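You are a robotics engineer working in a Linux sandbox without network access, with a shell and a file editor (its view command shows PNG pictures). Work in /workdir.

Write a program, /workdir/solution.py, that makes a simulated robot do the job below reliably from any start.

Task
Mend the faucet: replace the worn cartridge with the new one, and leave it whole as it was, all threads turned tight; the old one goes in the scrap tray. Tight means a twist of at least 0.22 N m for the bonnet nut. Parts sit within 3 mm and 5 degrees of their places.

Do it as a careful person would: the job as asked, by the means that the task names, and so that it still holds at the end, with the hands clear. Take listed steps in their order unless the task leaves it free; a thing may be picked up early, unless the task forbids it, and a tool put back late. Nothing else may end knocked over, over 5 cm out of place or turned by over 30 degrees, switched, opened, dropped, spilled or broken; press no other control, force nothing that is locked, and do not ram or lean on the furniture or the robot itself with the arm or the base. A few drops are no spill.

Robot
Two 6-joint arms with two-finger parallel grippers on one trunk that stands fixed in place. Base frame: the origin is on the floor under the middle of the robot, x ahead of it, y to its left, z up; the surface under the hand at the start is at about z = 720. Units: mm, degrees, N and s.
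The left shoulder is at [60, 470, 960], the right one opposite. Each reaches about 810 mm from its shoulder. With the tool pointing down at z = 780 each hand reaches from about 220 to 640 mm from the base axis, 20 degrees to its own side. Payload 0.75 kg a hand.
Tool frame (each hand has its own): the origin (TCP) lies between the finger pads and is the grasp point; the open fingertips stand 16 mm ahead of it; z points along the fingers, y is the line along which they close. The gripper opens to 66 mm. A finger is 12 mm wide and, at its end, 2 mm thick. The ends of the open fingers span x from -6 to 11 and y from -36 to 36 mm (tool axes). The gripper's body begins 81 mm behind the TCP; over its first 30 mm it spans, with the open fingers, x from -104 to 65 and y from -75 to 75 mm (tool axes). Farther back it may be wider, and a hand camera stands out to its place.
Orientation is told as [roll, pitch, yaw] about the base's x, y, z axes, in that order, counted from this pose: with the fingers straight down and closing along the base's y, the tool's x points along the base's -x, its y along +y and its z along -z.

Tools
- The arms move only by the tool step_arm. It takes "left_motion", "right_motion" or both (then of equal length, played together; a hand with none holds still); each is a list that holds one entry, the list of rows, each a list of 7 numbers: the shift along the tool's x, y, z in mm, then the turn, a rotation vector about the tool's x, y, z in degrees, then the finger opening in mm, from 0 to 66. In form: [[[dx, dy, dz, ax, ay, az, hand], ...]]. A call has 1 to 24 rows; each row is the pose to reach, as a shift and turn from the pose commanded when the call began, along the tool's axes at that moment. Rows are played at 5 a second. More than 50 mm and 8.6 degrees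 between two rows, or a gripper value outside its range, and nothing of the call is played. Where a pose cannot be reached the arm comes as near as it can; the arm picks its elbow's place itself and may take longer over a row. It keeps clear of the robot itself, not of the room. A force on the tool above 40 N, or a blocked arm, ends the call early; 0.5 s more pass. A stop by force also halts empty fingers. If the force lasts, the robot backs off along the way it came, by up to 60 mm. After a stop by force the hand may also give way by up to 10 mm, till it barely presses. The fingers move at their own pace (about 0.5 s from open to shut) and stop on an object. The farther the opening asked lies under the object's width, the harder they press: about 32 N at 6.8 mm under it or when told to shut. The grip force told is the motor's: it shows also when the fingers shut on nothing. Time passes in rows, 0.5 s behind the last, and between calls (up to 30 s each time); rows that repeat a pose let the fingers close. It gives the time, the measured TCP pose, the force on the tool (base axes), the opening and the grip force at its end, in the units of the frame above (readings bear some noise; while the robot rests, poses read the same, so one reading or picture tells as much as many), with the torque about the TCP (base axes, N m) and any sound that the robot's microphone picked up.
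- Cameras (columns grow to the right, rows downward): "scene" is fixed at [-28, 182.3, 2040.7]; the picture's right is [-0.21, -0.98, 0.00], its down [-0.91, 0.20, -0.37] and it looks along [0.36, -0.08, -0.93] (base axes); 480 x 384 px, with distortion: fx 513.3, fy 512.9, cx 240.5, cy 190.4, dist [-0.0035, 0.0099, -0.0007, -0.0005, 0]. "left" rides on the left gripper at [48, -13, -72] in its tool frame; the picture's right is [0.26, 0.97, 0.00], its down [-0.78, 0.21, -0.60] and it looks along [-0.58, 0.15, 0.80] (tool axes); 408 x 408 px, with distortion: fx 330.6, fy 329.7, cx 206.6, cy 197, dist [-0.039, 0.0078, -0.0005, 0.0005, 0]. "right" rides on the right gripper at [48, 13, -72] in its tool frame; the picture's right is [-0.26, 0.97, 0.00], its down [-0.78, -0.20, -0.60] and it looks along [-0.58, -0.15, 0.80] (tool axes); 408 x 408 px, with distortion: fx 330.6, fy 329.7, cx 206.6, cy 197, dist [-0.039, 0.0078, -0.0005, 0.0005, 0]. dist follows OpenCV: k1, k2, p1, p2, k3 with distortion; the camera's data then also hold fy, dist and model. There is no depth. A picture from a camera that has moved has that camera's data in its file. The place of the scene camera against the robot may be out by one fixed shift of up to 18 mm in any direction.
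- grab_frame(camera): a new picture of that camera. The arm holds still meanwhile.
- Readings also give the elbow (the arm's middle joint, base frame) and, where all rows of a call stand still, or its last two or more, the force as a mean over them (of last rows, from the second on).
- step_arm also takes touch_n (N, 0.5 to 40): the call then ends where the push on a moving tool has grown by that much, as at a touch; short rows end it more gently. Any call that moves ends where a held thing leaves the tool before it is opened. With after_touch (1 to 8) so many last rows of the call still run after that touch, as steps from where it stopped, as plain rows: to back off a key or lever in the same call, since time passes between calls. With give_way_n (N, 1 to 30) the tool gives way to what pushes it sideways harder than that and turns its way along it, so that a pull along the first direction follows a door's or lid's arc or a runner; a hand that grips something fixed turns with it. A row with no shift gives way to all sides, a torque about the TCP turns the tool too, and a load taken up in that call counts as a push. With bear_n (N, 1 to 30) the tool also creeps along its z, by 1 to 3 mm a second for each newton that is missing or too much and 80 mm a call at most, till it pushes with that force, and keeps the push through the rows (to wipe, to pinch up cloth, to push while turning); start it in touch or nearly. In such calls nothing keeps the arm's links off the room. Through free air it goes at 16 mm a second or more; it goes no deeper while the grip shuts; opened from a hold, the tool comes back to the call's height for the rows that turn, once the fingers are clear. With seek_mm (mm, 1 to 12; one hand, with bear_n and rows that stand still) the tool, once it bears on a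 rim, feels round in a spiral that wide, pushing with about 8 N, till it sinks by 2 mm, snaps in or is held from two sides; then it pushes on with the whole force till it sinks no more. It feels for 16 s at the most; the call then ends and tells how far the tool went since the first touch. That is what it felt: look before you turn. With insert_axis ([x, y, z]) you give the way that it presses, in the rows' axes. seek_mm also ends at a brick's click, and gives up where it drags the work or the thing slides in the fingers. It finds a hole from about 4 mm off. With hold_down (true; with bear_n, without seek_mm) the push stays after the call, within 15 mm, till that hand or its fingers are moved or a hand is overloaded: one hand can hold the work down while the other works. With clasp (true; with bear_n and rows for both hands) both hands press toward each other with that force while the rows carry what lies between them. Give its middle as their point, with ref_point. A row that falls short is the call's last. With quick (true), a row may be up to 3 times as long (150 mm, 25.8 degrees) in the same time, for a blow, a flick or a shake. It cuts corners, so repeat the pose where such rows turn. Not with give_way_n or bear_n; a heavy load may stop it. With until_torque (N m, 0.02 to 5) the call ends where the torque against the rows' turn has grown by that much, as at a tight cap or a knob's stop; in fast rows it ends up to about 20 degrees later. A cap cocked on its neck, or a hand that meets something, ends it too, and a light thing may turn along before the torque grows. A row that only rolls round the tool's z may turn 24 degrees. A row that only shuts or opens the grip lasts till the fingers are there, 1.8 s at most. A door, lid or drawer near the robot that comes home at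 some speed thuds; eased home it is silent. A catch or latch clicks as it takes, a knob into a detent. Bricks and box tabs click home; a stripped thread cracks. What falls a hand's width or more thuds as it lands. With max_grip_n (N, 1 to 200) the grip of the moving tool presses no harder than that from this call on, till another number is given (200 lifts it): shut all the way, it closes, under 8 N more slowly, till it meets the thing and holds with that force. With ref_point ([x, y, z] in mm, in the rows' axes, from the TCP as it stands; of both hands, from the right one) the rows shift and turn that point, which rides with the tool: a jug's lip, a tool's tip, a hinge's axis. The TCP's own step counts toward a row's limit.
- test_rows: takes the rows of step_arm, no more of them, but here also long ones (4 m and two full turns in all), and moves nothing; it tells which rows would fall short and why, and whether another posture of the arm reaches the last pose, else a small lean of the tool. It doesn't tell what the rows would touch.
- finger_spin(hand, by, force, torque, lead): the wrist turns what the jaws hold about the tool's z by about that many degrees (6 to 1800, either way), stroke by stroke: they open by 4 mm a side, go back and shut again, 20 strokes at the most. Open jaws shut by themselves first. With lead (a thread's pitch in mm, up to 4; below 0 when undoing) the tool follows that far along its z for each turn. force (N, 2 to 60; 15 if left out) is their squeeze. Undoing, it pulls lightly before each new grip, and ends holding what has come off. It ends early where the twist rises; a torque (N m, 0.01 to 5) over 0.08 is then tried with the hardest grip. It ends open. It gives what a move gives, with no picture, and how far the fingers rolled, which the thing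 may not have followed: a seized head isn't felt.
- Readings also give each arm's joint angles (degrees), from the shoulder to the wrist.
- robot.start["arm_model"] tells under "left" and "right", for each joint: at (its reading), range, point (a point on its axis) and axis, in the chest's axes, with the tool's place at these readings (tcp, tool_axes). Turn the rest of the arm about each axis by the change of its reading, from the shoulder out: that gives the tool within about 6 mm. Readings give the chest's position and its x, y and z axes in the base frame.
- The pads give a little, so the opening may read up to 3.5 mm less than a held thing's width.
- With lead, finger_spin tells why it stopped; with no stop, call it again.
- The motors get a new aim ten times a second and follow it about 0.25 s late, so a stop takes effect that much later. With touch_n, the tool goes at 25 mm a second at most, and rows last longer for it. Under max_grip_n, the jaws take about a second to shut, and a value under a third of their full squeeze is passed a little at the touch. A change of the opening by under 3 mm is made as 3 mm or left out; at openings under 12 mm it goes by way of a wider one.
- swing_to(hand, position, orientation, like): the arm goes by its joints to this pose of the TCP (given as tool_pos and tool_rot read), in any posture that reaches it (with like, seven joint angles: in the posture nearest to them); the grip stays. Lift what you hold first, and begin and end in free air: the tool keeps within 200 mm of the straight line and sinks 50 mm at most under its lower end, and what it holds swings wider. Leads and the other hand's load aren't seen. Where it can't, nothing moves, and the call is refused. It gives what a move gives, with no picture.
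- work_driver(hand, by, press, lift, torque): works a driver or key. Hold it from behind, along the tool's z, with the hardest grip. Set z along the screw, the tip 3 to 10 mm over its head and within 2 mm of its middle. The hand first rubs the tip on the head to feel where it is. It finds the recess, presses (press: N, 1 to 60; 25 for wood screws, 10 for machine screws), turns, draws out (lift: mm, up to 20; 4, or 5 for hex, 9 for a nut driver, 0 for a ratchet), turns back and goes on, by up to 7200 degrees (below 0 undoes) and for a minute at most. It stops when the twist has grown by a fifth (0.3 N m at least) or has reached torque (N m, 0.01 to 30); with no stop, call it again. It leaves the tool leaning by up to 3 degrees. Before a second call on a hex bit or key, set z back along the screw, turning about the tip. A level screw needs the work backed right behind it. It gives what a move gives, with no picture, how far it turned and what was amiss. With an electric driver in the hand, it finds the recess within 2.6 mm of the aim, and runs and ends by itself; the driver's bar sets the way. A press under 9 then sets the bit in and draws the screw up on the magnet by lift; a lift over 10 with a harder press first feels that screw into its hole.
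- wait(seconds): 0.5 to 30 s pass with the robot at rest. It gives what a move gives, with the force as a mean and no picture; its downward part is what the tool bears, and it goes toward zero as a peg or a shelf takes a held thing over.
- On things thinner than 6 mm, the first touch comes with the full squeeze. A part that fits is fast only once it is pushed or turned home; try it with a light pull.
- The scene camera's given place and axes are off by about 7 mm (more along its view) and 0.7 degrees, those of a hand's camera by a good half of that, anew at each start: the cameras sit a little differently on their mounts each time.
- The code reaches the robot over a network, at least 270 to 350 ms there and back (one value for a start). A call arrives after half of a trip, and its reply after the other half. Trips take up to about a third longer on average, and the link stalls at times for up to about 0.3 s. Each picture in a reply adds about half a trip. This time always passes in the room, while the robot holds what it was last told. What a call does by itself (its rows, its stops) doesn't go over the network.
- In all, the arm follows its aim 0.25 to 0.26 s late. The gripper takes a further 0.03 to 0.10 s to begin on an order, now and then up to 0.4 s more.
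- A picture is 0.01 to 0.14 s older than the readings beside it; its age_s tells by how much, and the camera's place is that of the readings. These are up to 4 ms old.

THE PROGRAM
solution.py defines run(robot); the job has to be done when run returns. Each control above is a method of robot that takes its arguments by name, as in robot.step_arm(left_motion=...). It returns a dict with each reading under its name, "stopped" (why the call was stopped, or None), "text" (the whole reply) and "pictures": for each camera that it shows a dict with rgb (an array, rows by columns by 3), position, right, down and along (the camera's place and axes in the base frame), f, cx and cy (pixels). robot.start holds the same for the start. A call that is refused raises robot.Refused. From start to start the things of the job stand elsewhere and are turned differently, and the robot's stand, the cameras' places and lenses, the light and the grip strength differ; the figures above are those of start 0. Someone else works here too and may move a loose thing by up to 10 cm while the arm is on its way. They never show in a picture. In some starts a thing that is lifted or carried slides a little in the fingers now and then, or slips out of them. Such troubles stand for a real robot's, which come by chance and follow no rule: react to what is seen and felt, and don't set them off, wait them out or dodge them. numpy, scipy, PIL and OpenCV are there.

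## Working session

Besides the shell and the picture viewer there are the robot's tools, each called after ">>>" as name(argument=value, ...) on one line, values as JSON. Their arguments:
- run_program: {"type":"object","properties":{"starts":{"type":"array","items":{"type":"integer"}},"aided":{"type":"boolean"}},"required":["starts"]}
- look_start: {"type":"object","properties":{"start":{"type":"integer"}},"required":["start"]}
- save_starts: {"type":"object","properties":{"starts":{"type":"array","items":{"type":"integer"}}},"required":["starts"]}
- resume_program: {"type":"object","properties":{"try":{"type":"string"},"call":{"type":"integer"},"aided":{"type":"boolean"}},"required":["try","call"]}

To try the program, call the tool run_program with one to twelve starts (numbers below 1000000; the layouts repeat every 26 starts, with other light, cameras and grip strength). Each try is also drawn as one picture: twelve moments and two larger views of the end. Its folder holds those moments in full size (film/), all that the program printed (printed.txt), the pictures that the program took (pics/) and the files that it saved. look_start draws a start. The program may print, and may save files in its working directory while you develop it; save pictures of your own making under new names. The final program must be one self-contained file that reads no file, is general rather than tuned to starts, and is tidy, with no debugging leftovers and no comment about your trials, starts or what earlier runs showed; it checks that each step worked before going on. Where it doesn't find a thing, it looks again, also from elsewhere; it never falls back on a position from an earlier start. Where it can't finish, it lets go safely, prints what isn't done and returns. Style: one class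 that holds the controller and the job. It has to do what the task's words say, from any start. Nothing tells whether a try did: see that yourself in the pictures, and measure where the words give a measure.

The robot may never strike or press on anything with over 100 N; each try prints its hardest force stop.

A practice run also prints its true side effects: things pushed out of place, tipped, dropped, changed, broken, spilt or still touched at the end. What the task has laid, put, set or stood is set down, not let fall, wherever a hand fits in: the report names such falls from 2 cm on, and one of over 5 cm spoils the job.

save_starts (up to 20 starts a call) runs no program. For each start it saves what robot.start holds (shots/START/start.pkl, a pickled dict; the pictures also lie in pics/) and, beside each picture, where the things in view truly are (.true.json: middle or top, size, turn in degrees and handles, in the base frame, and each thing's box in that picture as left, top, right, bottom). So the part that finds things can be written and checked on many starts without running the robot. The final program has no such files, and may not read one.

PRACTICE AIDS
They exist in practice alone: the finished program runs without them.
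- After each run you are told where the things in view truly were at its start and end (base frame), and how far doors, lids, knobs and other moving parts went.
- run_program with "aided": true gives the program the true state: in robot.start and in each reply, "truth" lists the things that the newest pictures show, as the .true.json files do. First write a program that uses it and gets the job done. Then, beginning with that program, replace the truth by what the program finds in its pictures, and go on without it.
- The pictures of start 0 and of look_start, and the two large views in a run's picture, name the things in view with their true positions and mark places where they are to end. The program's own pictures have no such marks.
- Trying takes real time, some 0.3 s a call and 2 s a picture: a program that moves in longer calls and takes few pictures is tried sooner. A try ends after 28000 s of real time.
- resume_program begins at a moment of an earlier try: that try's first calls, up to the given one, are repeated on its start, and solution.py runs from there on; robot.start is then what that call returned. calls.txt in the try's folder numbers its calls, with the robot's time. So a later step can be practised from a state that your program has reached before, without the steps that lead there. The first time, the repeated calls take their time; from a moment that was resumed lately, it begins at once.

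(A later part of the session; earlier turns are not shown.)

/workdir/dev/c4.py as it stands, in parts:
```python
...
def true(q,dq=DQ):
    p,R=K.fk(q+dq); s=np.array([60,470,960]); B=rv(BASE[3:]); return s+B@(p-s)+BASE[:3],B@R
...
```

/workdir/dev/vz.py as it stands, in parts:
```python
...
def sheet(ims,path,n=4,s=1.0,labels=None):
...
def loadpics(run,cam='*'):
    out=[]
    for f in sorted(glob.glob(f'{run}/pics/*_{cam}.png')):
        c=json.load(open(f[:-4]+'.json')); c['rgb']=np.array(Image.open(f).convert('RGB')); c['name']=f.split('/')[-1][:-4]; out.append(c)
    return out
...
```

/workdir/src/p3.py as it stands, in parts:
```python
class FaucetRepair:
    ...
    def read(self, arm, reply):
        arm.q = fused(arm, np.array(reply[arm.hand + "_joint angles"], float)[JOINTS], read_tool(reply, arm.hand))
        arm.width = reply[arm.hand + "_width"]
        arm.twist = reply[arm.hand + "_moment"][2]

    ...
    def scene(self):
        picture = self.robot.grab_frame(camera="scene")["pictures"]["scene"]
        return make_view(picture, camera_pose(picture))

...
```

```bash
cd /workdir; cat src/p4.py; cat dev/hx.py dev/build.py dev/ds.py
```

```text
    def seat(self, name):
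        return raised(self.places["faucet"], PARTS[name]["seat"])

    def put_faucet(self, place):
        self.places["faucet"] = place
        self.places.update({name: self.seat(name) for name in self.fitted})

    def calibrate(self, arm, free=False):
        """Find the arm's errors from all its sightings. The faucet's place is found with them if it is free."""
        def faucet(values):
            return self.places["faucet"] @ upright((*values[:2], 0), values[2])

        def misfit(values):
            error = values[:18]
            mount = nudged(arm.mount, error[12:])
            parts = [error / ARM_ERROR, values[18:] / (40 if free else 0.01)]
            for q, seen, weight in arm.sightings:
                wanted = ALONE if q is None else inverse(true_tool(arm, q, error)) @ faucet(values[18:])
                off = weight @ between(mount @ seen, wanted if q is None else raised_along(wanted, RIM))
                parts.append(off / (1 + off @ off / 400) ** 0.25)
            return np.concatenate(parts)

        values = least_squares(misfit, np.r_[arm.error, 0, 0, 0], x_scale=np.r_[ARM_ERROR, 3, 3, 1]).x
        arm.error = values[:18]
        if free:
            self.put_faucet(faucet(values[18:]))

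    def sight_faucet(self, arm, view):
        """Find the faucet in a view by the lever's dots and its outline, and note it for the arm's calibration."""
        group = [(SHAPES["faucet"], pose(-RIM * UP))]
        group += [(SHAPES[name], pose((PARTS[name]["seat"] - RIM) * UP)) for name in self.fitted if name != "nut"]
        blockers = [(SHAPES["nut"], self.seat("nut"))] if self.fitted[-1:] == ["nut"] else []
        known = sum(q is not None for q, _, _ in arm.sightings)
        guesses = [raised(self.places["faucet"], RIM)] if known else []
        if "lever" in self.fitted:
            top = PARTS["lever"]["seat"]
            guesses += [raised(lever, RIM - top) for lever in lever_dots(view, TABLE + top + 28.8)[:2]]
        for guess in guesses:
            spread = np.array([8, 8, 8, 3.5, 3.5, 4])
            fit = locate(view, group, guess, spread / (1 + known), 16, 400 // (1 + known), blockers)
            if fit["support"] > 0.45 and fit["shown"] > 0.4:
                fit = refine(view, group, fit["pose"], fit["pose"], 3 * spread, blockers)
                arm.sightings.append(sighting(view, fit, arm.q))
                return fit["pose"]
        return None

    def learn_arm(self, arm, views):
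        """Look at the faucet from several sides to learn how the arm and its camera are truly built."""
        seen = 0
        for view in views:
            if self.face(arm, self.places["faucet"][:3, 3] + RIM * UP, *view):
                if self.sight_faucet(arm, self.look(arm, fingers=True)) is not None:
                    self.calibrate(arm, arm is self.main)
                    seen += 1
        if seen < 2 or all(q is not None for q, _, _ in arm.sightings):
            raise RuntimeError("the %s hand's camera does not see enough of the faucet" % arm.hand)

    def find_faucet(self, scene):
        """Look from high up where the scene suggests the faucet, till a hand's camera sees it."""
        guesses = [place for _, place in faucet_guesses(scene)
                   if min(norm((place[:3, 3] - arm.shoulder)[:2]) for arm in self.arms) < REACH + 40]
        for place, (distance, side) in itertools.product(guesses, ((280, 0), (300, 60), (300, -60))):
            self.put_faucet(place)
            self.main = arm = min(self.arms, key=lambda arm: norm(place[:3, 3] - arm.shoulder))
            if self.face(arm, place[:3, 3] + RIM * UP, distance, side):
                rim = self.sight_faucet(arm, self.look(arm, fingers=True))
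                if rim is not None:
                    self.put_faucet(upright((*rim[:2, 3], TABLE), yaw_of(rim)))
                    self.calibrate(arm, True)
                    return
        raise RuntimeError("the faucet is not to be seen")

    def survey(self):
        """Find the things, and calibrate both arms on the faucet."""
        for arm in self.arms:
            self.park(arm)
        scene = self.scene()
        self.find_faucet(scene)
        score, leaflet = leaflet_guess(scene, self.places["faucet"])
        if score > 0.4:
            self.places["leaflet"] = leaflet
        self.places.update(tray=tray_guess(scene)[1], new=tinted_spots(scene, "blue", TABLE + 25)[0][1])
        self.learn_arm(self.main, ((220, 80), (220, -80), (260, 0, 20), (190, 0)))
        helper, = (arm for arm in self.arms if arm is not self.main)
        self.learn_arm(helper, ((260, 0, 20), (220, 70, 20), (220, -70, 20), (200, 0, 20)))

    def sight(self, arm, name):
        """Look for a loose thing from where the arm is, and note its place. Tells whether it is seen."""
        view, expected = self.look(arm), self.places[name]
        blockers = [(SHAPES[other], self.places[other]) for other in ["faucet", *self.fitted]]
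        if arm.held:
            blockers.append((SHAPES[arm.held], true_tool(arm) @ arm.hold))
        spread = (6, 6, 1.5, 0.5, 0.5, PARTS[name]["vague"] if name in PARTS else 5)
        fit = find_part(view, name, upright((*expected[:2, 3], TABLE), yaw_of(expected)), spread, 20, blockers)
        if fit is None or fit["support"] < 0.6:
            fits = [find_part(view, name, guess, spread, 12, blockers)
                    for guess in standing_guesses(view, name, expected[:2, 3], blockers)]
            fit = max(filter(None, fits + [fit]), key=lambda fit: fit["support"], default=None)
        if fit:
            self.places[name] = upright(fit["pose"][:3, 3], yaw_of(fit["pose"]))
        return fit is not None

    def find(self, arm, name):
        """Look for a loose thing from where the arm is, then from higher up and from other sides."""
        if self.sight(arm, name):
            return
        for distance, side in ((300, 0), (340, 80), (340, -80)):
            if self.face(arm, self.places[name][:3, 3], distance, side) and self.sight(arm, name):
                return
        raise RuntimeError("the %s is not to be seen" % NAMES[name])

    def check_hold(self, arm):
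        """See how the held part lies in the fingers."""
        view = self.look(arm)
        tool = true_tool(arm)
        fit = find_part(view, arm.held, tool @ arm.hold, (2.5, 2.5, 2.5, 3, 3, 3), 16, [])
        if fit is None:
            raise RuntimeError("the %s is not seen in the fingers" % NAMES[arm.held])
        arm.hold = inverse(tool) @ fit["pose"]

    # ------------------------------------------------------------ planning

    def stance(self, arm, name, place, hold, loaded):
        """The joints for hovering over a part's place, or None if the hand can't get down there with this hold."""
        tool, on_faucet = place @ inverse(hold), place[2, 3] > TABLE + 80
        path = [joints_for(arm, tool)]
        for height in (10, 30, 50):
            path.append(None if path[-1] is None else joints_for(arm, raised(tool, height), path[-1]))
        if path[-1] is None:
            return None
        but = (name, "faucet", *self.fitted) if on_faucet else (name, "table")
        if not self.clear(arm, path, 7, (name, hold) if loaded else None, but):
            return None
        if on_faucet:
            height = max(30, 182 - PARTS[name]["seat"]) if name not in CARTRIDGES else 47
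            return joints_for(arm, raised(tool, height), path[-1])
        return path[-1]

    def free_spots(self, arm, name):
        """Poses on the table near the faucet with room all round, the handiest for an arm first."""
        faucet = self.places["faucet"]
        spots = carry(faucet, [(x, y, 0) for x in range(-150, 151, 25) for y in range(-325, 326, 25)])
        for shape, place in self.solids(name, "table"):
            columns = carry(inverse(place), spots[:, None] + np.outer((10, 40, 80), UP))
            spots = spots[~inside(shape, columns, -55).any(1)]
        cost = norm(spots - faucet[:3, 3], 1) + 2 * abs(norm((spots - arm.shoulder)[:, :2], 1) - 400).clip(60)
        for other in ("lever", "dome", "nut", "new", "worn", "tray"):
            if other != name and other in self.places and other not in self.fitted:
                cost += 3 * ((110 if other in ROUND else 170) - norm(spots - self.places[other][:3, 3], 1)).clip(0)
        return spots[np.argsort(cost)]

    def goals(self, arm, name, goal, hold):
        """The poses at which a part would be where it should, the best first."""
        turns = (0, 30, -30, 60, -60, 90, -90, 120, -120, 150, -150, 180)
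        if goal == "faucet":
            return [self.seat(name) @ pose(turn=(yaw_of(hold @ FINGERS_DOWN) + 180 + turn) * UP) for turn in turns
                    ] if name in ROUND else [self.seat(name)]
        if goal == "tray":
            spots = carry(self.places["tray"], [(x, y, 4) for y in (0, -12, 12) for x in (0, -26, 26)])
        else:
            spots = self.free_spots(arm, name) if goal == "table" else [goal]
        poses = []
        for spot in spots[:40]:
            outward = np.degrees(np.arctan2(*(spot - arm.shoulder)[1::-1]))
            poses += [upright(spot, outward + yaw_of(hold @ FINGERS_DOWN) + turn) for turn in turns]
        return poses

    def landing(self, arm, name, goal, hold):
        """(pose, joints for hovering) at which an arm can put a part held like this, or None."""
        for place in self.goals(arm, name, goal, hold):
            hover = self.stance(arm, name, place, hold, True)
            if hover is not None:
                return place, hover
        return None

    def direct_way(self, name, start, goal):
        """(arm, hold, joints for hovering) with which one arm takes a part from a pose to its goal, or None."""
        exact = start[2, 3] > TABLE + 80 or (isinstance(goal, str) and goal == "faucet")
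        arms = [self.main] if exact else sorted(self.arms, key=lambda arm: norm(start[:3, 3] - arm.shoulder))
        choices = grasps(name, (0,) if exact else (0, 12, -12, 24, -24, 36, -36, 48, -48))
        if exact and name in CARTRIDGES:
            choices = choices[:1]
        for grasp, arm in itertools.product(choices, arms):
            hover = self.stance(arm, name, start, inverse(grasp), False)
            if hover is not None and self.landing(arm, name, goal, inverse(grasp)):
                return arm, inverse(grasp), hover
        return None

    def plan(self, name, goal):
        """(arm, hold, joints for hovering, where to put it) for the next move of a part toward its goal."""
        start = self.places[name]
        way = self.direct_way(name, start, goal)
        if way:
            return (*way, goal)
        for spot in sorted(self.free_spots(self.main, name)[:150], key=lambda spot: max(
                norm(spot - arm.shoulder) for arm in self.arms)):
            way = self.direct_way(name, start, spot)
            if way and self.direct_way(name, self.landing(way[0], name, spot, way[1])[0], goal):
                return (*way, spot)
        raise RuntimeError("neither arm can bring the %s to the %s" % (NAMES[name], goal))
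import pickle,time,sys
np.set_printoptions(precision=2,suppress=True,linewidth=220,floatmode='fixed',sign=' ')
class Spy:
    def __init__(s,robot,n=0): s.r=robot; s.n=n; s.log=[]; s.start=robot.start; s.Refused=robot.Refused; s.last=robot.start; s.t=0; s.truth={}; s.take(robot.start)
    def take(s,o):
        s.t=o.get('t',s.t)
        for t in o.get('truth',[]):
            if 'centre' in t: s.truth[t['name'].split()[{'n':0,'w':0}.get(t['name'][0],-1)]]=t
    def __getattr__(s,k):
        def f(**kw):
            o=getattr(s.r,k)(**kw); s.n+=1; s.last=o; s.take(o)
            s.log.append((s.n,k,kw,{a:b for a,b in o.items() if a!='pictures'}))
            l=[l for l in o['text'].split('\n') if not l.startswith(('left_','right_','chest','t:','Picture','picture')) and 'joints allow' not in l and 'stops so far' not in l and l.strip()]
            if k!='grab_frame' and (l or o['stopped']): print('   >>',s.n,k,o['stopped'],l)
            return o
        return f
import sys,glob
src=''.join(open(f).read() for f in sorted(glob.glob('/workdir/src/p*.py')))
open('/workdir/dev/prog.py','w').write(src)
if len(sys.argv)>1: src+='\n'+open('/workdir/dev/'+sys.argv[1]).read()
open('/workdir/solution.py','w').write(src)
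import sys; sys.path[:0]=['/workdir/dev']
from prog import *; import pickle,glob,time
from vz import sheet,loadpics
np.set_printoptions(precision=2,suppress=True,linewidth=220,floatmode='fixed',sign=' ')
def data(s):
    run=glob.glob(f'/workdir/runs/0{18 if s<4 else 19 if s<15 else 20}_start{s}')[0]
    st,views,truth,arms,places=pickle.load(open(run+'/log.pkl','rb'))
    c=[c for c in loadpics(run,'scene') if not c['name'].startswith('000')][0]
    t=truth['lever']; yaw=t['yaw']-90; F=np.array(t['centre'][:2])-30.5*np.array([np.cos(np.radians(yaw)),np.sin(np.radians(yaw))])
    return SimpleNamespace(st=st,views=views,truth=truth,arms=arms,places=places,scene=c,faucet=upright((*F,720),yaw))
def overlay(im,view,group,place,col=(0,255,0),s=1):
    p,_=seen_edges(view,group,place,()); 
    for u in project(view,carry(place,p)): cv2.circle(im,tuple(np.int32(((u+.5)*s-.5)*16)),8,col,-1,cv2.LINE_AA,4)
```

```bash
cd /workdir; cat start0/pics/000_scene.true.json 2>/dev/null | head -c 3000; ls shots | head -30; ls runs | tail -40; cat dev/x3.py; cat dev/vz.py dev/sh.py; python - <<'E'
import json,glob
f=glob.glob('shots/4/pics/*scene.true.json')
print(f); print(open(f[0]).read()[:3500])
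E
```

```text
0
1
10
11
12
13
14
15
16
17
18
19
2
20
21
22
23
24
25
26
27
28
29
3
30
31
32
33
34
35
006_start4
007_start4
008_start4
009_start4
010_start4
011_start4
012_start4
013_start4
013_start9
014_start4
015_start4
015_start9
016_start9
017_start9
018_start0
018_start1
018_start2
018_start3
019_start10
019_start11
019_start12
019_start13
019_start14
019_start4
019_start5
019_start6
019_start7
019_start8
019_start9
020_start15
020_start16
020_start17
020_start18
020_start19
020_start20
020_start21
020_start22
020_start23
020_start24
020_start25
exec(open('/workdir/dev/hx.py').read())
def run(robot):
    r=Spy(robot); s=FaucetRepair(r); L,R=s.arms; views=[]
    for a in s.arms: s.park(a)
    v=s.scene(); t=r.truth['lever']; yaw=t['yaw']-90; F=np.array(t['centre'][:2])-30.5*np.array([np.cos(np.radians(yaw)),np.sin(np.radians(yaw))])
    rng=np.random.default_rng(int(abs(robot.start['pictures']['scene']['position'][0])*10))
    s.put_faucet(upright((*(F+rng.normal(size=2)*10),720),yaw)); s.main=min(s.arms,key=lambda a:norm(a.shoulder[:2]-F)); H=R if s.main is L else L

    l0=s.look
    def look(arm,fingers=False):
        v=l0(arm,fingers); views.append((arm.hand,arm.q,arm.width,r.last['pictures'][arm.hand])); return v
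    s.look=look
    c0=s.calibrate
    def cal(arm,free):
        t=time.time(); c0(arm,free); print(' cal',arm.error,s.places['faucet'][:2,3],'%.1f'%yaw_of(s.places['faucet']),len(arm.sightings),'%.1fs'%(time.time()-t))

    print(s.learn_arm(s.main,[(260,0,0),(220,80,0),(220,-80,0),(260,0,25),(190,0,0)]))
    s.park(s.main)
    print(s.learn_arm(H,[(260,0,20),(220,70,20),(220,-70,20)]))
    pickle.dump((robot.start,views,r.truth,s.arms,s.places),open('log.pkl','wb'))
import numpy as np, cv2, pickle, json, glob
from PIL import Image
def proj(c,P):
    P=np.atleast_2d(np.array(P,float))-np.array(c['position'])
    x=P@np.array(c['right']);y=P@np.array(c['down']);z=P@np.array(c['along'])
    x=x/z;y=y/z;k1,k2,p1,p2,k3=c['dist'];r=x*x+y*y;g=1+k1*r+k2*r*r+k3*r**3
    xd=x*g+2*p1*x*y+p2*(r+2*x*x);yd=y*g+p1*(r+2*y*y)+2*p2*x*y
    return np.c_[c['f']*xd+c['cx'],c['fy']*yd+c['cy']]
def sheet(ims,path,n=4,s=1.0,labels=None):
    ims=[cv2.resize(np.ascontiguousarray(i),None,fx=s,fy=s,interpolation=cv2.INTER_CUBIC) for i in ims]
    h=max(i.shape[0] for i in ims);w=max(i.shape[1] for i in ims)
    n=min(n,len(ims))
    W=np.zeros((h*((len(ims)+n-1)//n),w*n,3),np.uint8)
    for k,i in enumerate(ims):
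        if i.ndim==2: i=np.dstack([i]*3)
        if labels: cv2.putText(i,str(labels[k]),(3,14),0,.45,(255,255,0),1)
        W[h*(k//n):h*(k//n)+i.shape[0],w*(k%n):w*(k%n)+i.shape[1]]=i
    Image.fromarray(W).save(path)
def loadpics(run,cam='*'):
    out=[]
    for f in sorted(glob.glob(f'{run}/pics/*_{cam}.png')):
        c=json.load(open(f[:-4]+'.json')); c['rgb']=np.array(Image.open(f).convert('RGB')); c['name']=f.split('/')[-1][:-4]; out.append(c)
    return out
def circ(c,r,n=48):
    t=np.linspace(0,2*np.pi,n+1); return np.array(c)+np.c_[r*np.cos(t),r*np.sin(t),0*t]
def poly(im,uv,col=(0,255,0),s=1):
    cv2.polylines(im,[np.round(((uv+.5)*s-.5)*16).astype(np.int32)],False,col,1,cv2.LINE_AA,4)
import sys; sys.path.insert(0,'/workdir/dev')
from vz import *
run=glob.glob('/workdir/runs/%03d_*'%int(sys.argv[1]))[0]; cam=sys.argv[2]; n=int(sys.argv[3]); s=float(sys.argv[4])
P=loadpics(run,cam if cam!='all' else '*')
if len(sys.argv)>5:
    a,b=map(int,sys.argv[5].split(':')); P=[c for c in P if a<=int(c['name'].split('_')[0])<=b]
else: P=[c for c in P if not c['name'].startswith('000')]
sheet([c['rgb'] for c in P],'/workdir/v/t.png',n,s,[c['name'] for c in P]); print([c['name'] for c in P])
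['shots/4/pics/000_scene.true.json']
{"time_s": 0.0, "things": [{"name": "new cartridge", "centre": [295.0, 37.0, 758.0], "size": [35.0, 38.0, 77.0], "yaw": 145.0, "tilt": 0, "foot_top_z": [720.0, 797.0], "box": [165, 213, 183, 230]}, {"name": "trim dome", "centre": [420.0, 50.0, 856.0], "size": [57.0, 56.0, 32.0], "yaw": -90.0, "tilt": 0, "foot_top_z": [840.0, 872.0], "box": [168, 141, 196, 170]}, {"name": "faucet lever", "centre": [389.0, 50.0, 892.0], "size": [44.0, 105.0, 38.0], "yaw": -90.0, "tilt": 0, "foot_top_z": [873.0, 911.0], "box": [160, 139, 191, 187]}, {"name": "scrap tray", "top": [410.0, -240.0, 724.0], "size": [120.0, 90.0], "yaw": -90.0}, {"name": "scrap tray", "centre": [410.0, -240.0, 734.0], "size": [130.0, 100.0, 28.0], "yaw": -90.0, "tilt": 0, "foot_top_z": [720.0, 748.0], "box": [284, 185, 339, 245]}]}
```

View /workdir/start0/pics/000_scene.png

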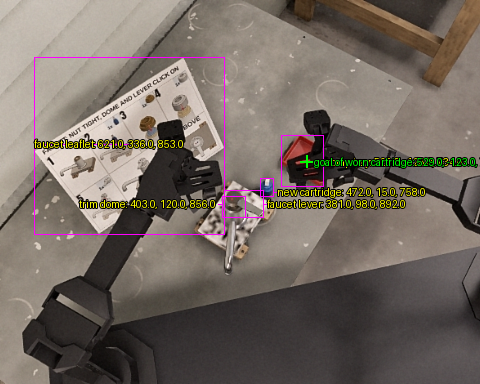

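```bash
cd /workdir; cat dev/c4.py; ls v; for r in 002 003 004 005 006 007 008 009 010 011 012; do ls -d runs/${r}_*; ls runs/${r}_*/pics | grep png | tr '\n' ' '; echo; done
```

```text
# calibrated cameras of start 4 (left hand)
import sys; sys.path.insert(0,'/workdir/dev')
from kin import *; from lib0 import *; from vz import *
from scipy.optimize import least_squares
np.set_printoptions(precision=2,suppress=True,linewidth=220,floatmode='fixed',sign=' ')
st=pickle.load(open('/workdir/shots/4/start.pkl','rb')); K=Kin(st,'left')
def camR(c): return Rot.from_matrix(np.array([c['right'],c['down'],c['along']]).T).as_matrix()
c=st['pictures']['left']; Rt=rpy2R(st['left_tool_rot']); tc=Rt.T@(c['position']-st['left_tool_pos']); Rc=Rt.T@camR(c)
DQ=np.array([0.46,-0.28,-0.04,-2.69,-0.98,-0.04]); BASE=np.array([-3.06,-2.10,0,0.22,0.31,-0.46])
def true(q,dq=DQ):
    p,R=K.fk(q+dq); s=np.array([60,470,960]); B=rv(BASE[3:]); return s+B@(p-s)+BASE[:3],B@R
PICS={}
for r in range(3,13):
    for c in loadpics(glob.glob('/workdir/runs/%03d_*'%r)[0],'left'):
        if c['name'].startswith('000'): continue
        Rr=camR(c)@Rc.T; p=np.array(c['position'])-Rr@tc; yaw=R2rpy(Rr)[2]
        if yaw>130: yaw-=360
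        c['q'],e=K.ik(p,Rr,[49,45,45,0,90,49+yaw]); c['name']=f'{r}:'+c['name'][:3]
        if e>.5: print('bad',c['name'],e)
        PICS[c['name']]=c
def cal(c,m):
    p,R=true(c['q']); Q=R@rv(m[3:6])@Rc
    return dict(c,position=p+R@(tc+m[:3]),right=Q[:,0],down=Q[:,1],along=Q[:,2],tp=p,tR=R)
def dots(rgb):
    f=cv2.GaussianBlur(rgb.astype(np.float32),(0,0),.7); r,g,b=f.transpose(2,0,1); out=[]
    for m in (r-(g+b)/2,b-(r+g)/2):
        n,l,s,ce=cv2.connectedComponentsWithStats((m>45).astype(np.uint8)); L=[]
        for i in range(1,n):
            if 25<s[i,4]<900:
                k=cv2.dilate((l==i).astype(np.uint8),np.ones((5,5)))>0; w=np.clip(m/np.percentile(m[l==i],70),0,1)*k; w[w<.2]=0
                v,u=np.indices(w.shape); L.append([(w*u).sum()/w.sum(),(w*v).sum()/w.sum(),w.sum()])
        out.append(np.array(L))
    best=min(((np.linalg.norm(a[:2]-b[:2])/np.sqrt(a[2]),tuple(a),tuple(b)) for a in out[0] for b in out[1] if .6<a[2]/b[2]<1.6))
    return np.array(best[1:])
if __name__=='__main__':
    N=[n for n in PICS if n.startswith('3:')]+['4:056','5:067','5:075']
    Dt={n:dots(PICS[n]['rgb']) for n in N}
    def res(x):
        P=np.array([[420+x[6],50+x[7]+x[9],911+x[8]],[420+x[6],50+x[7]-x[9],911+x[8]]])
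        return np.r_[np.concatenate([(proj(cal(PICS[n],x),P)-Dt[n][:,:2]).ravel() for n in N])/.5,x[6:9]/.7]
    o=least_squares(res,np.r_[np.zeros(9),5.]); print(tc,o.x); print(np.c_[o.fun[:-3].reshape(-1,4)*.5,[np.sqrt(Dt[n][0,2]/np.pi)*np.linalg.norm(cal(PICS[n],o.x)['position']-[420,50,911])/330 for n in N]]); print(np.sqrt(np.diag(np.linalg.inv(o.jac.T@o.jac))))
a.png
l.png
scenes_a.png
scenes_b.png
t.png
t2.png
t3.png

runs/003_start4
000_left.png 000_right.png 000_scene.png 003_left.png 007_left.png 010_left.png 014_left.png 017_left.png 021_left.png 024_left.png 029_left.png 032_left.png 036_left.png 040_left.png 041_scene.png 
runs/004_start4
000_left.png 000_right.png 000_scene.png 005_left.png 007_left.png 009_left.png 012_left.png 014_left.png 017_left.png 019_left.png 024_right.png 028_right.png 031_right.png 035_right.png 039_right.png 042_right.png 046_right.png 050_right.png 056_left.png 057_right.png 
runs/005_start4
067_left.png 075_left.png 076_right.png 078_left.png 079_right.png 084_left.png 085_right.png 089_left.png 090_right.png 095_left.png 096_right.png 
runs/006_start4
102_right.png 109_left.png 112_left.png 114_left.png 116_left.png 121_left.png 126_left.png 130_left.png 135_left.png 136_right.png 138_left.png 143_left.png 144_right.png 151_left.png 152_right.png 156_right.png 163_left.png 166_left.png 168_left.png 170_left.png 175_left.png 179_left.png 180_right.png 
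runs/007_start4
181_right.png 190_left.png 191_right.png 193_left.png 196_left.png 197_right.png 
runs/008_start4
182_right.png 191_left.png 194_left.png 196_right.png 206_left.png 209_left.png 212_right.png 222_left.png 225_left.png 227_right.png 237_left.png 240_left.png 242_right.png 252_left.png 256_left.png 258_right.png 
runs/009_start4
259_right.png 262_left.png 267_right.png 273_left.png 284_left.png 286_left.png 291_left.png 295_left.png 300_left.png 301_right.png 303_left.png 309_left.png 310_right.png 315_left.png 316_right.png 320_right.png 323_right.png 339_left.png 341_left.png 345_left.png 347_left.png 349_left.png 350_right.png 353_left.png 
runs/010_start4
363_left.png 368_left.png 370_left.png 373_left.png 380_left.png 381_right.png 
runs/011_start4
382_right.png 386_left.png 389_left.png 393_left.png 396_left.png 400_left.png 407_left.png 408_right.png 
runs/012_start4
410_right.png 416_left.png 417_right.png ls: cannot access 'runs/002_*': No such file or directory
ls: cannot access 'runs/002_*/pics': No such file or directory
```

```bash
cd /workdir; python - <<'E'
import sys; sys.path.insert(0,'dev')
from vz import *
P=[]
for r in ('009_start4','010_start4','011_start4'):
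    P+=loadpics('runs/'+r,'left')
sheet([c['rgb'] for c in P[:20]],'v/t.png',5,0.9,[c['name'] for c in P[:20]])
P=loadpics('runs/004_start4','right')
sheet([c['rgb'] for c in P[1:7]],'v/t2.png',3,1.3,[c['name'] for c in P[1:7]])
E
```

```text
(no output)
```

View /workdir/v/t.png

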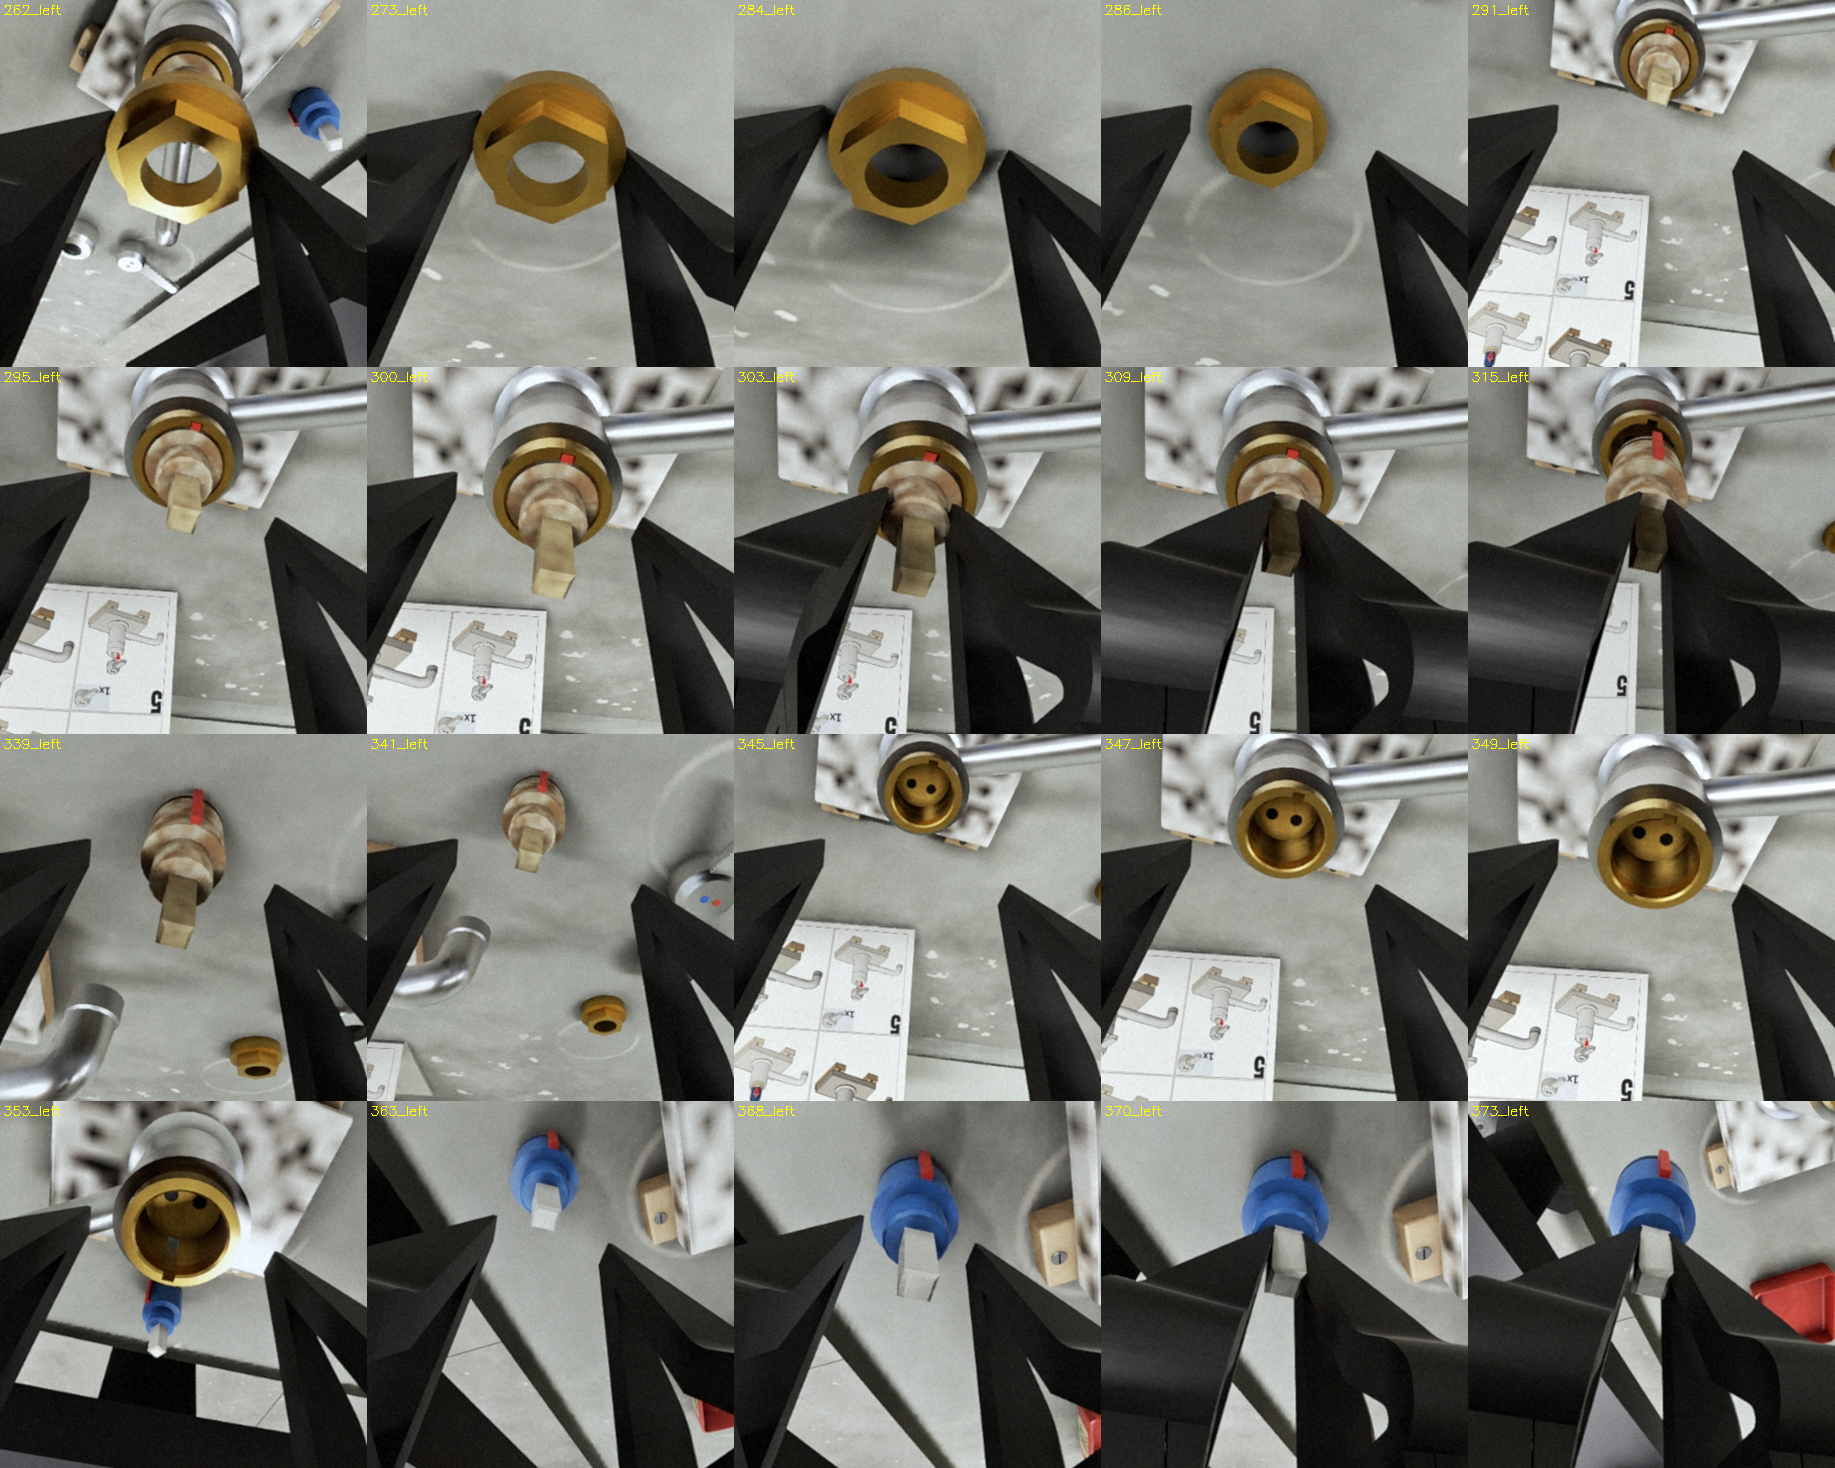

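View /workdir/v/t2.png

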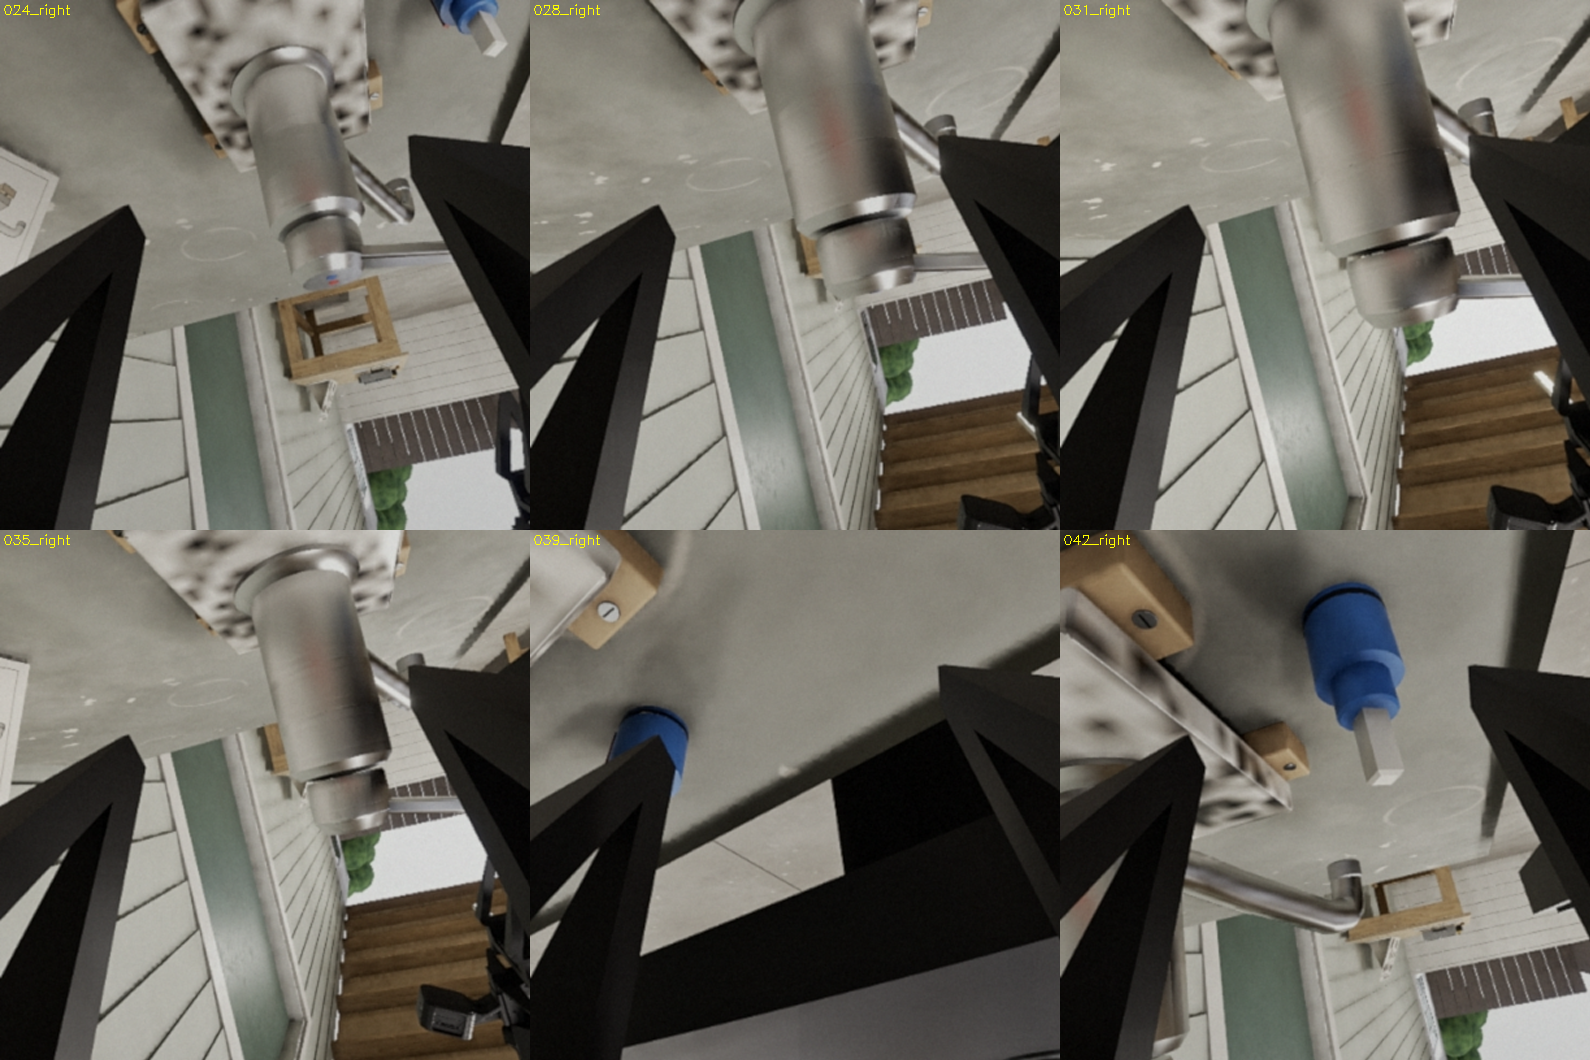

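```bash
cd /workdir; python - <<'E'
import pickle,numpy as np
st=pickle.load(open('shots/4/start.pkl','rb'))
print(st['arm_model']['left']['range'])
print(st['text'][:1500])
E
grep -n "grip\|step_arm" runs/008_start4/calls.txt | head -5; cat runs/008_start4/printed.txt | cut -c1-260 | head -70
```

```text
[[-175.0, 175.0], [-104.0, 70.0], [0.0, 0.0], [2.0, 178.0], [-175.0, 175.0], [-105.0, 126.0], [-175.0, 175.0]]
t: 0.0
left_tool_pos: [330.3, 128.3, 1050.0]
left_tool_rot: [0.6, 0.5, 0.0]
left_ft_force: [-1.1, -0.4, -0.2]
left_moment: [0.06, -0.02, 0.02]
left_width: 66.0
left_finger_force: 0.1
left_joint angles: [51.7, 15.8, 0.0, 70.9, 0.0, 94.1, 51.6]
left_elbow: [145.8, 360.9, 1232.1]
right_tool_pos: [340.8, -96.6, 1023.0]
right_tool_rot: [-0.8, 0.4, 0.0]
right_ft_force: [-0.3, 1.0, 0.2]
right_moment: [-0.01, 0.03, 0.02]
right_width: 66.0
right_finger_force: 0.0
right_joint angles: [53.1, 22.5, 0.0, 65.8, -0.1, 92.5, 53.0]
right_elbow: [162.0, -333.9, 1214.1]
chest position: [-0.1, -0.1, 960.1]
chest axes: [[1.0, 0.0, 0.0], [0.0, 1.0, 0.0], [0.0, 0.0, 1.0]]
1:1 2.1 s step_arm
2:2 4.1 s step_arm
3:3 5.9 s step_arm
5:5 8.4 s step_arm
7:7 10.9 s step_arm
roll left t 187.6 p [418.3, 52.0, 898.9] r [-0.4, -0.2, -119.6] F [-5.5, 7.0, -0.8] M [-0.12, -0.08, 0.0] w 65.9 0.0 stop None
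rel left t 188.8 p [420.3, 52.2, 869.3] r [0.3, -0.3, -120.5] F [1.6, -2.2, 3.4] M [0.14, 0.22, -0.02] w 65.9 0.0 stop None
rel left t 189.9 p [421.3, 53.5, 862.8] r [0.1, 0.2, -120.2] F [1.7, -2.5, 4.2] M [0.17, 0.26, 0.0] w 65.9 0.1 stop None
rel left t 190.9 p [420.9, 54.1, 861.6] r [0.0, 0.2, -119.9] F [2.8, -4.0, 2.9] M [0.25, 0.16, -0.03] w 65.9 0.1 stop None
rel left t 192.0 p [420.6, 54.2, 861.2] r [-0.1, 0.2, -119.8] F [-0.4, 1.3, 3.0] M [0.07, -0.03, -0.02] w 65.9 0.1 stop None
rel left t 194.0 p [419.8, 54.0, 861.2] r [-0.2, 0.1, -119.8] F [0.7, -1.0, 7.3] M [0.29, 0.1, -0.02] w 49.5 31.0 stop None
   truth [('bonnet nut', [420.0, 50.0, 852.0], -90.0, 0)]
roll left t 196.5 p [420.3, 54.2, 861.1] r [0.1, 0.1, -5.6] F [4.6, -1.8, 6.6] M [0.34, 0.15, -0.05] w 49.5 30.9 stop None
   truth [('bonnet nut', [420.0, 50.0, 853.0], 24.0, 0)]
2.314871072769165
roll left t 198.5 p [420.0, 54.5, 860.2] r [0.2, -0.2, 109.4] F [6.4, -6.5, 8.5] M [0.18, 0.61, -0.02] w 49.4 31.0 stop None
   truth [('bonnet nut', [420.0, 50.0, 853.0], 138.0, 0)]
2.627610921859741
   truth [('bonnet nut', [420.0, 50.0, 853.0], 139.0, 0)]
rel left t 200.0 p [419.6, 54.6, 860.3] r [0.2, -0.4, 109.9] F [-6.8, 9.3, -13.7] M [-0.41, -0.29, -0.04] w 49.4 30.6 stop None
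   truth [('bonnet nut', [420.0, 50.0, 853.0], 139.0, 0)]
rel left t 201.5 p [419.9, 54.5, 860.2] r [0.1, -0.4, 109.9] F [3.4, -1.3, 6.1] M [0.12, 0.7, -0.07] w 49.4 30.6 stop None
rel left t 203.2 p [419.7, 53.4, 859.6] r [0.1, -0.2, 109.9] F [-2.0, 3.2, 1.5] M [0.05, 0.11, 0.0] w 66.0 0.0 stop None
roll left t 206.5 p [418.8, 54.1, 856.9] r [-0.3, 0.1, -119.1] F [-7.9, 11.1, -1.1] M [-0.2, -0.16, 0.05] w 66.0 0.1 stop None
rel left t 207.6 p [418.8, 54.0, 860.2] r [-0.5, 0.1, -120.4] F [-4.1, 6.2, 0.4] M [0.05, -0.04, 0.02] w 66.0 0.1 stop None
rel left t 208.6 p [419.0, 52.8, 861.5] r [-0.4, 0.0, -120.6] F [-8.2, 9.6, -3.2] M [-0.18, -0.23, -0.01] w 66.0 0.1 stop None
rel left t 209.6 p [419.6, 53.0, 861.9] r [-0.3, 0.1, -120.1] F [-2.4, 1.8, -2.3] M [-0.03, 0.06, 0.0] w 66.0 0.0 stop None
rel left t 210.6 p [419.5, 53.2, 862.2] r [-0.4, 0.1, -120.0] F [-6.2, 7.4, -3.7] M [-0.26, -0.13, 0.02] w 66.0 0.0 stop None
rel left t 212.6 p [419.3, 53.1, 862.3] r [-0.3, 0.0, -119.9] F [9.1, -12.0, 3.6] M [0.59, 0.52, 0.04] w 49.2 30.7 stop None
   truth [('bonnet nut', [420.0, 50.0, 853.0], 139.0, 0)]
roll left t 215.1 p [421.2, 54.2, 862.6] r [0.4, -0.2, -5.6] F [8.2, -9.6, 2.1] M [0.4, 0.1, -0.05] w 49.2 31.3 stop None
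   truth [('bonnet nut', [420.0, 50.0, 854.0], -108.0, 0)]
2.1458375453948975
roll left t 217.1 p [419.4, 55.2, 863.0] r [0.2, -0.7, 109.7] F [-12.1, 13.0, -0.5] M [-0.22, 0.26, -0.07] w 49.2 31.0 stop None
   truth [('bonnet nut', [420.0, 50.0, 854.0], 7.0, 0)]
2.0543911457061768
   truth [('bonnet nut', [420.0, 50.0, 854.0], 7.0, 0)]
rel left t 218.6 p [419.0, 55.6, 864.2] r [0.3, -1.0, 110.3] F [-7.3, 9.1, -12.1] M [-0.39, -0.04, -0.02] w 49.3 31.5 stop None
   truth [('bonnet nut', [420.0, 50.0, 854.0], 7.0, 0)]
rel left t 220.1 p [419.3, 55.5, 864.2] r [0.3, -0.9, 110.4] F [2.8, -2.1, 0.9] M [0.22, 0.7, -0.06] w 49.2 30.6 stop None
rel left t 221.7 p [421.1, 53.5, 863.3] r [0.0, -0.1, 110.4] F [10.8, -12.1, 0.3] M [0.26, 0.11, -0.03] w 66.0 0.1 stop None
roll left t 224.9 p [421.2, 53.8, 862.8] r [0.0, 0.1, -119.0] F [0.5, -0.6, -2.2] M [0.05, -0.01, -0.01] w 66.0 0.1 stop None
rel left t 226.0 p [420.6, 53.8, 864.8] r [-0.2, 0.1, -120.3] F [-7.3, 8.1, -3.8] M [-0.13, -0.24, 0.01] w 66.0 0.1 stop None
rel left t 227.0 p [420.9, 52.3, 864.8] r [0.2, -0.1, -120.3] F [10.8, -12.4, 0.3] M [0.18, 0.15, -0.01] w 66.0 0.0 stop None
rel left t 228.0 p [419.4, 52.4, 863.1] r [0.0, 0.0, -120.3] F [12.2, -12.5, 0.0] M [0.18, 0.23, -0.02] w 66.0 0.0 stop None
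rel left t 229.0 p [419.2, 53.0, 863.3] r [-0.1, 0.2, -119.9] F [3.6, -3.7, -3.2] M [-0.25, -0.17, -0.02] w 66.0 0.1 stop None
rel left t 231.0 p [419.2, 53.0, 863.5] r [-0.1, 0.2, -119.9] F [11.2, -11.9, 0.6] M [0.22, 0.28, -0.01] w 50.0 30.6 stop None
   truth [('bonnet nut', [420.0, 50.0, 854.0], 7.0, 0)]
roll left t 233.5 p [421.1, 54.3, 863.9] r [0.3, -0.3, -5.9] F [7.0, -6.6, -0.5] M [0.3, -0.25, -0.04] w 50.0 31.6 stop None
   truth [('bonnet nut', [420.0, 50.0, 855.0], 121.0, 0)]
2.463353395462036
roll left t 235.6 p [419.4, 55.2, 864.1] r [0.1, -0.5, 109.6] F [-3.2, 5.7, -0.9] M [-0.2, 0.16, -0.04] w 50.0 31.0 stop None
   truth [('bonnet nut', [420.0, 50.0, 855.0], -123.0, 0)]
1.917656421661377
   truth [('bonnet nut', [420.0, 50.0, 855.0], -123.0, 0)]
rel left t 237.1 p [418.8, 56.2, 867.6] r [0.3, -1.1, 110.1] F [-8.7, 12.6, -18.0] M [-0.32, -0.07, -0.01] w 50.4 30.9 stop None
   truth [('bonnet nut', [420.0, 50.0, 855.0], -122.0, 0)]
rel left t 238.5 p [419.2, 56.1, 867.5] r [0.2, -0.9, 110.1] F [8.5, -7.5, 6.2] M [0.23, 0.54, 0.03] w 50.0 31.1 stop None
rel left t 240.2 p [421.1, 53.6, 867.2] r [-0.1, 0.0, 110.1] F [9.0, -8.9, 0.3] M [0.23, 0.11, -0.01] w 66.0 0.0 stop None
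roll left t 243.4 p [419.7, 52.6, 867.5] r [0.0, -0.1, -119.2] F [3.2, -1.9, -1.1] M [0.07, 0.04, -0.03] w 66.0 0.0 stop None
rel left t 244.4 p [419.9, 52.7, 867.7] r [0.1, 0.0, -120.2] F [1.3, -1.1, -0.8] M [0.12, 0.21, 0.05] w 66.0 0.0 stop None
rel left t 245.4 p [420.6, 51.8, 867.2] r [0.4, -0.1, -120.3] F [8.2, -9.7, 1.5] M [0.19, 0.22, 0.05] w 66.0 0.1 stop None
rel left t 246.4 p [420.3, 52.2, 866.7] r [0.3, -0.1, -120.3] F [7.5, -9.7, 1.1] M [0.06, -0.03, -0.01] w 66.0 0.1 stop None
rel left t 247.5 p [418.7, 54.3, 866.4] r [-0.3, 0.2, -120.0] F [-4.9, 5.5, -2.8] M [-0.27, -0.16, 0.03] w 66.0 0.1 stop None
rel left t 249.5 p [419.5, 54.3, 866.8] r [-0.2, 0.2, -119.9] F [3.5, -4.4, 0.6] M [0.18, 0.1, 0.0] w 49.1 31.3 stop None
   truth [('bonnet nut', [420.0, 50.0, 855.0], -121.0, 0)]
roll left t 252.3 p [419.3, 54.3, 867.2] r [0.4, 0.1, -5.4] F [-5.2, 4.9, 0.2] M [0.11, -0.19, -0.1] w 49.1 30.6 stop None
   truth [('bonnet nut', [420.0, 50.0, 856.0], -6.0, 0)]
2.3103556632995605
roll left t 254.3 p [419.5, 54.1, 866.9] r [0.0, -0.2, 109.3] F [3.3, -3.5, 0.3] M [0.11, 0.42, -0.04] w 49.1 31.2 stop None
   truth [('bonnet nut', [420.0, 50.0, 856.0], 109.0, 0)]
1.7949855327606201
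   truth [('bonnet nut', [420.0, 50.0, 856.0], 109.0, 0)]
rel left t 255.8 p [418.8, 55.2, 869.5] r [0.3, -0.8, 109.8] F [-8.3, 9.7, -16.6] M [-0.35, -0.19, -0.06] w 48.8 29.9 stop None
   truth [('bonnet nut', [420.0, 50.0, 856.0], 110.0, 0)]
```

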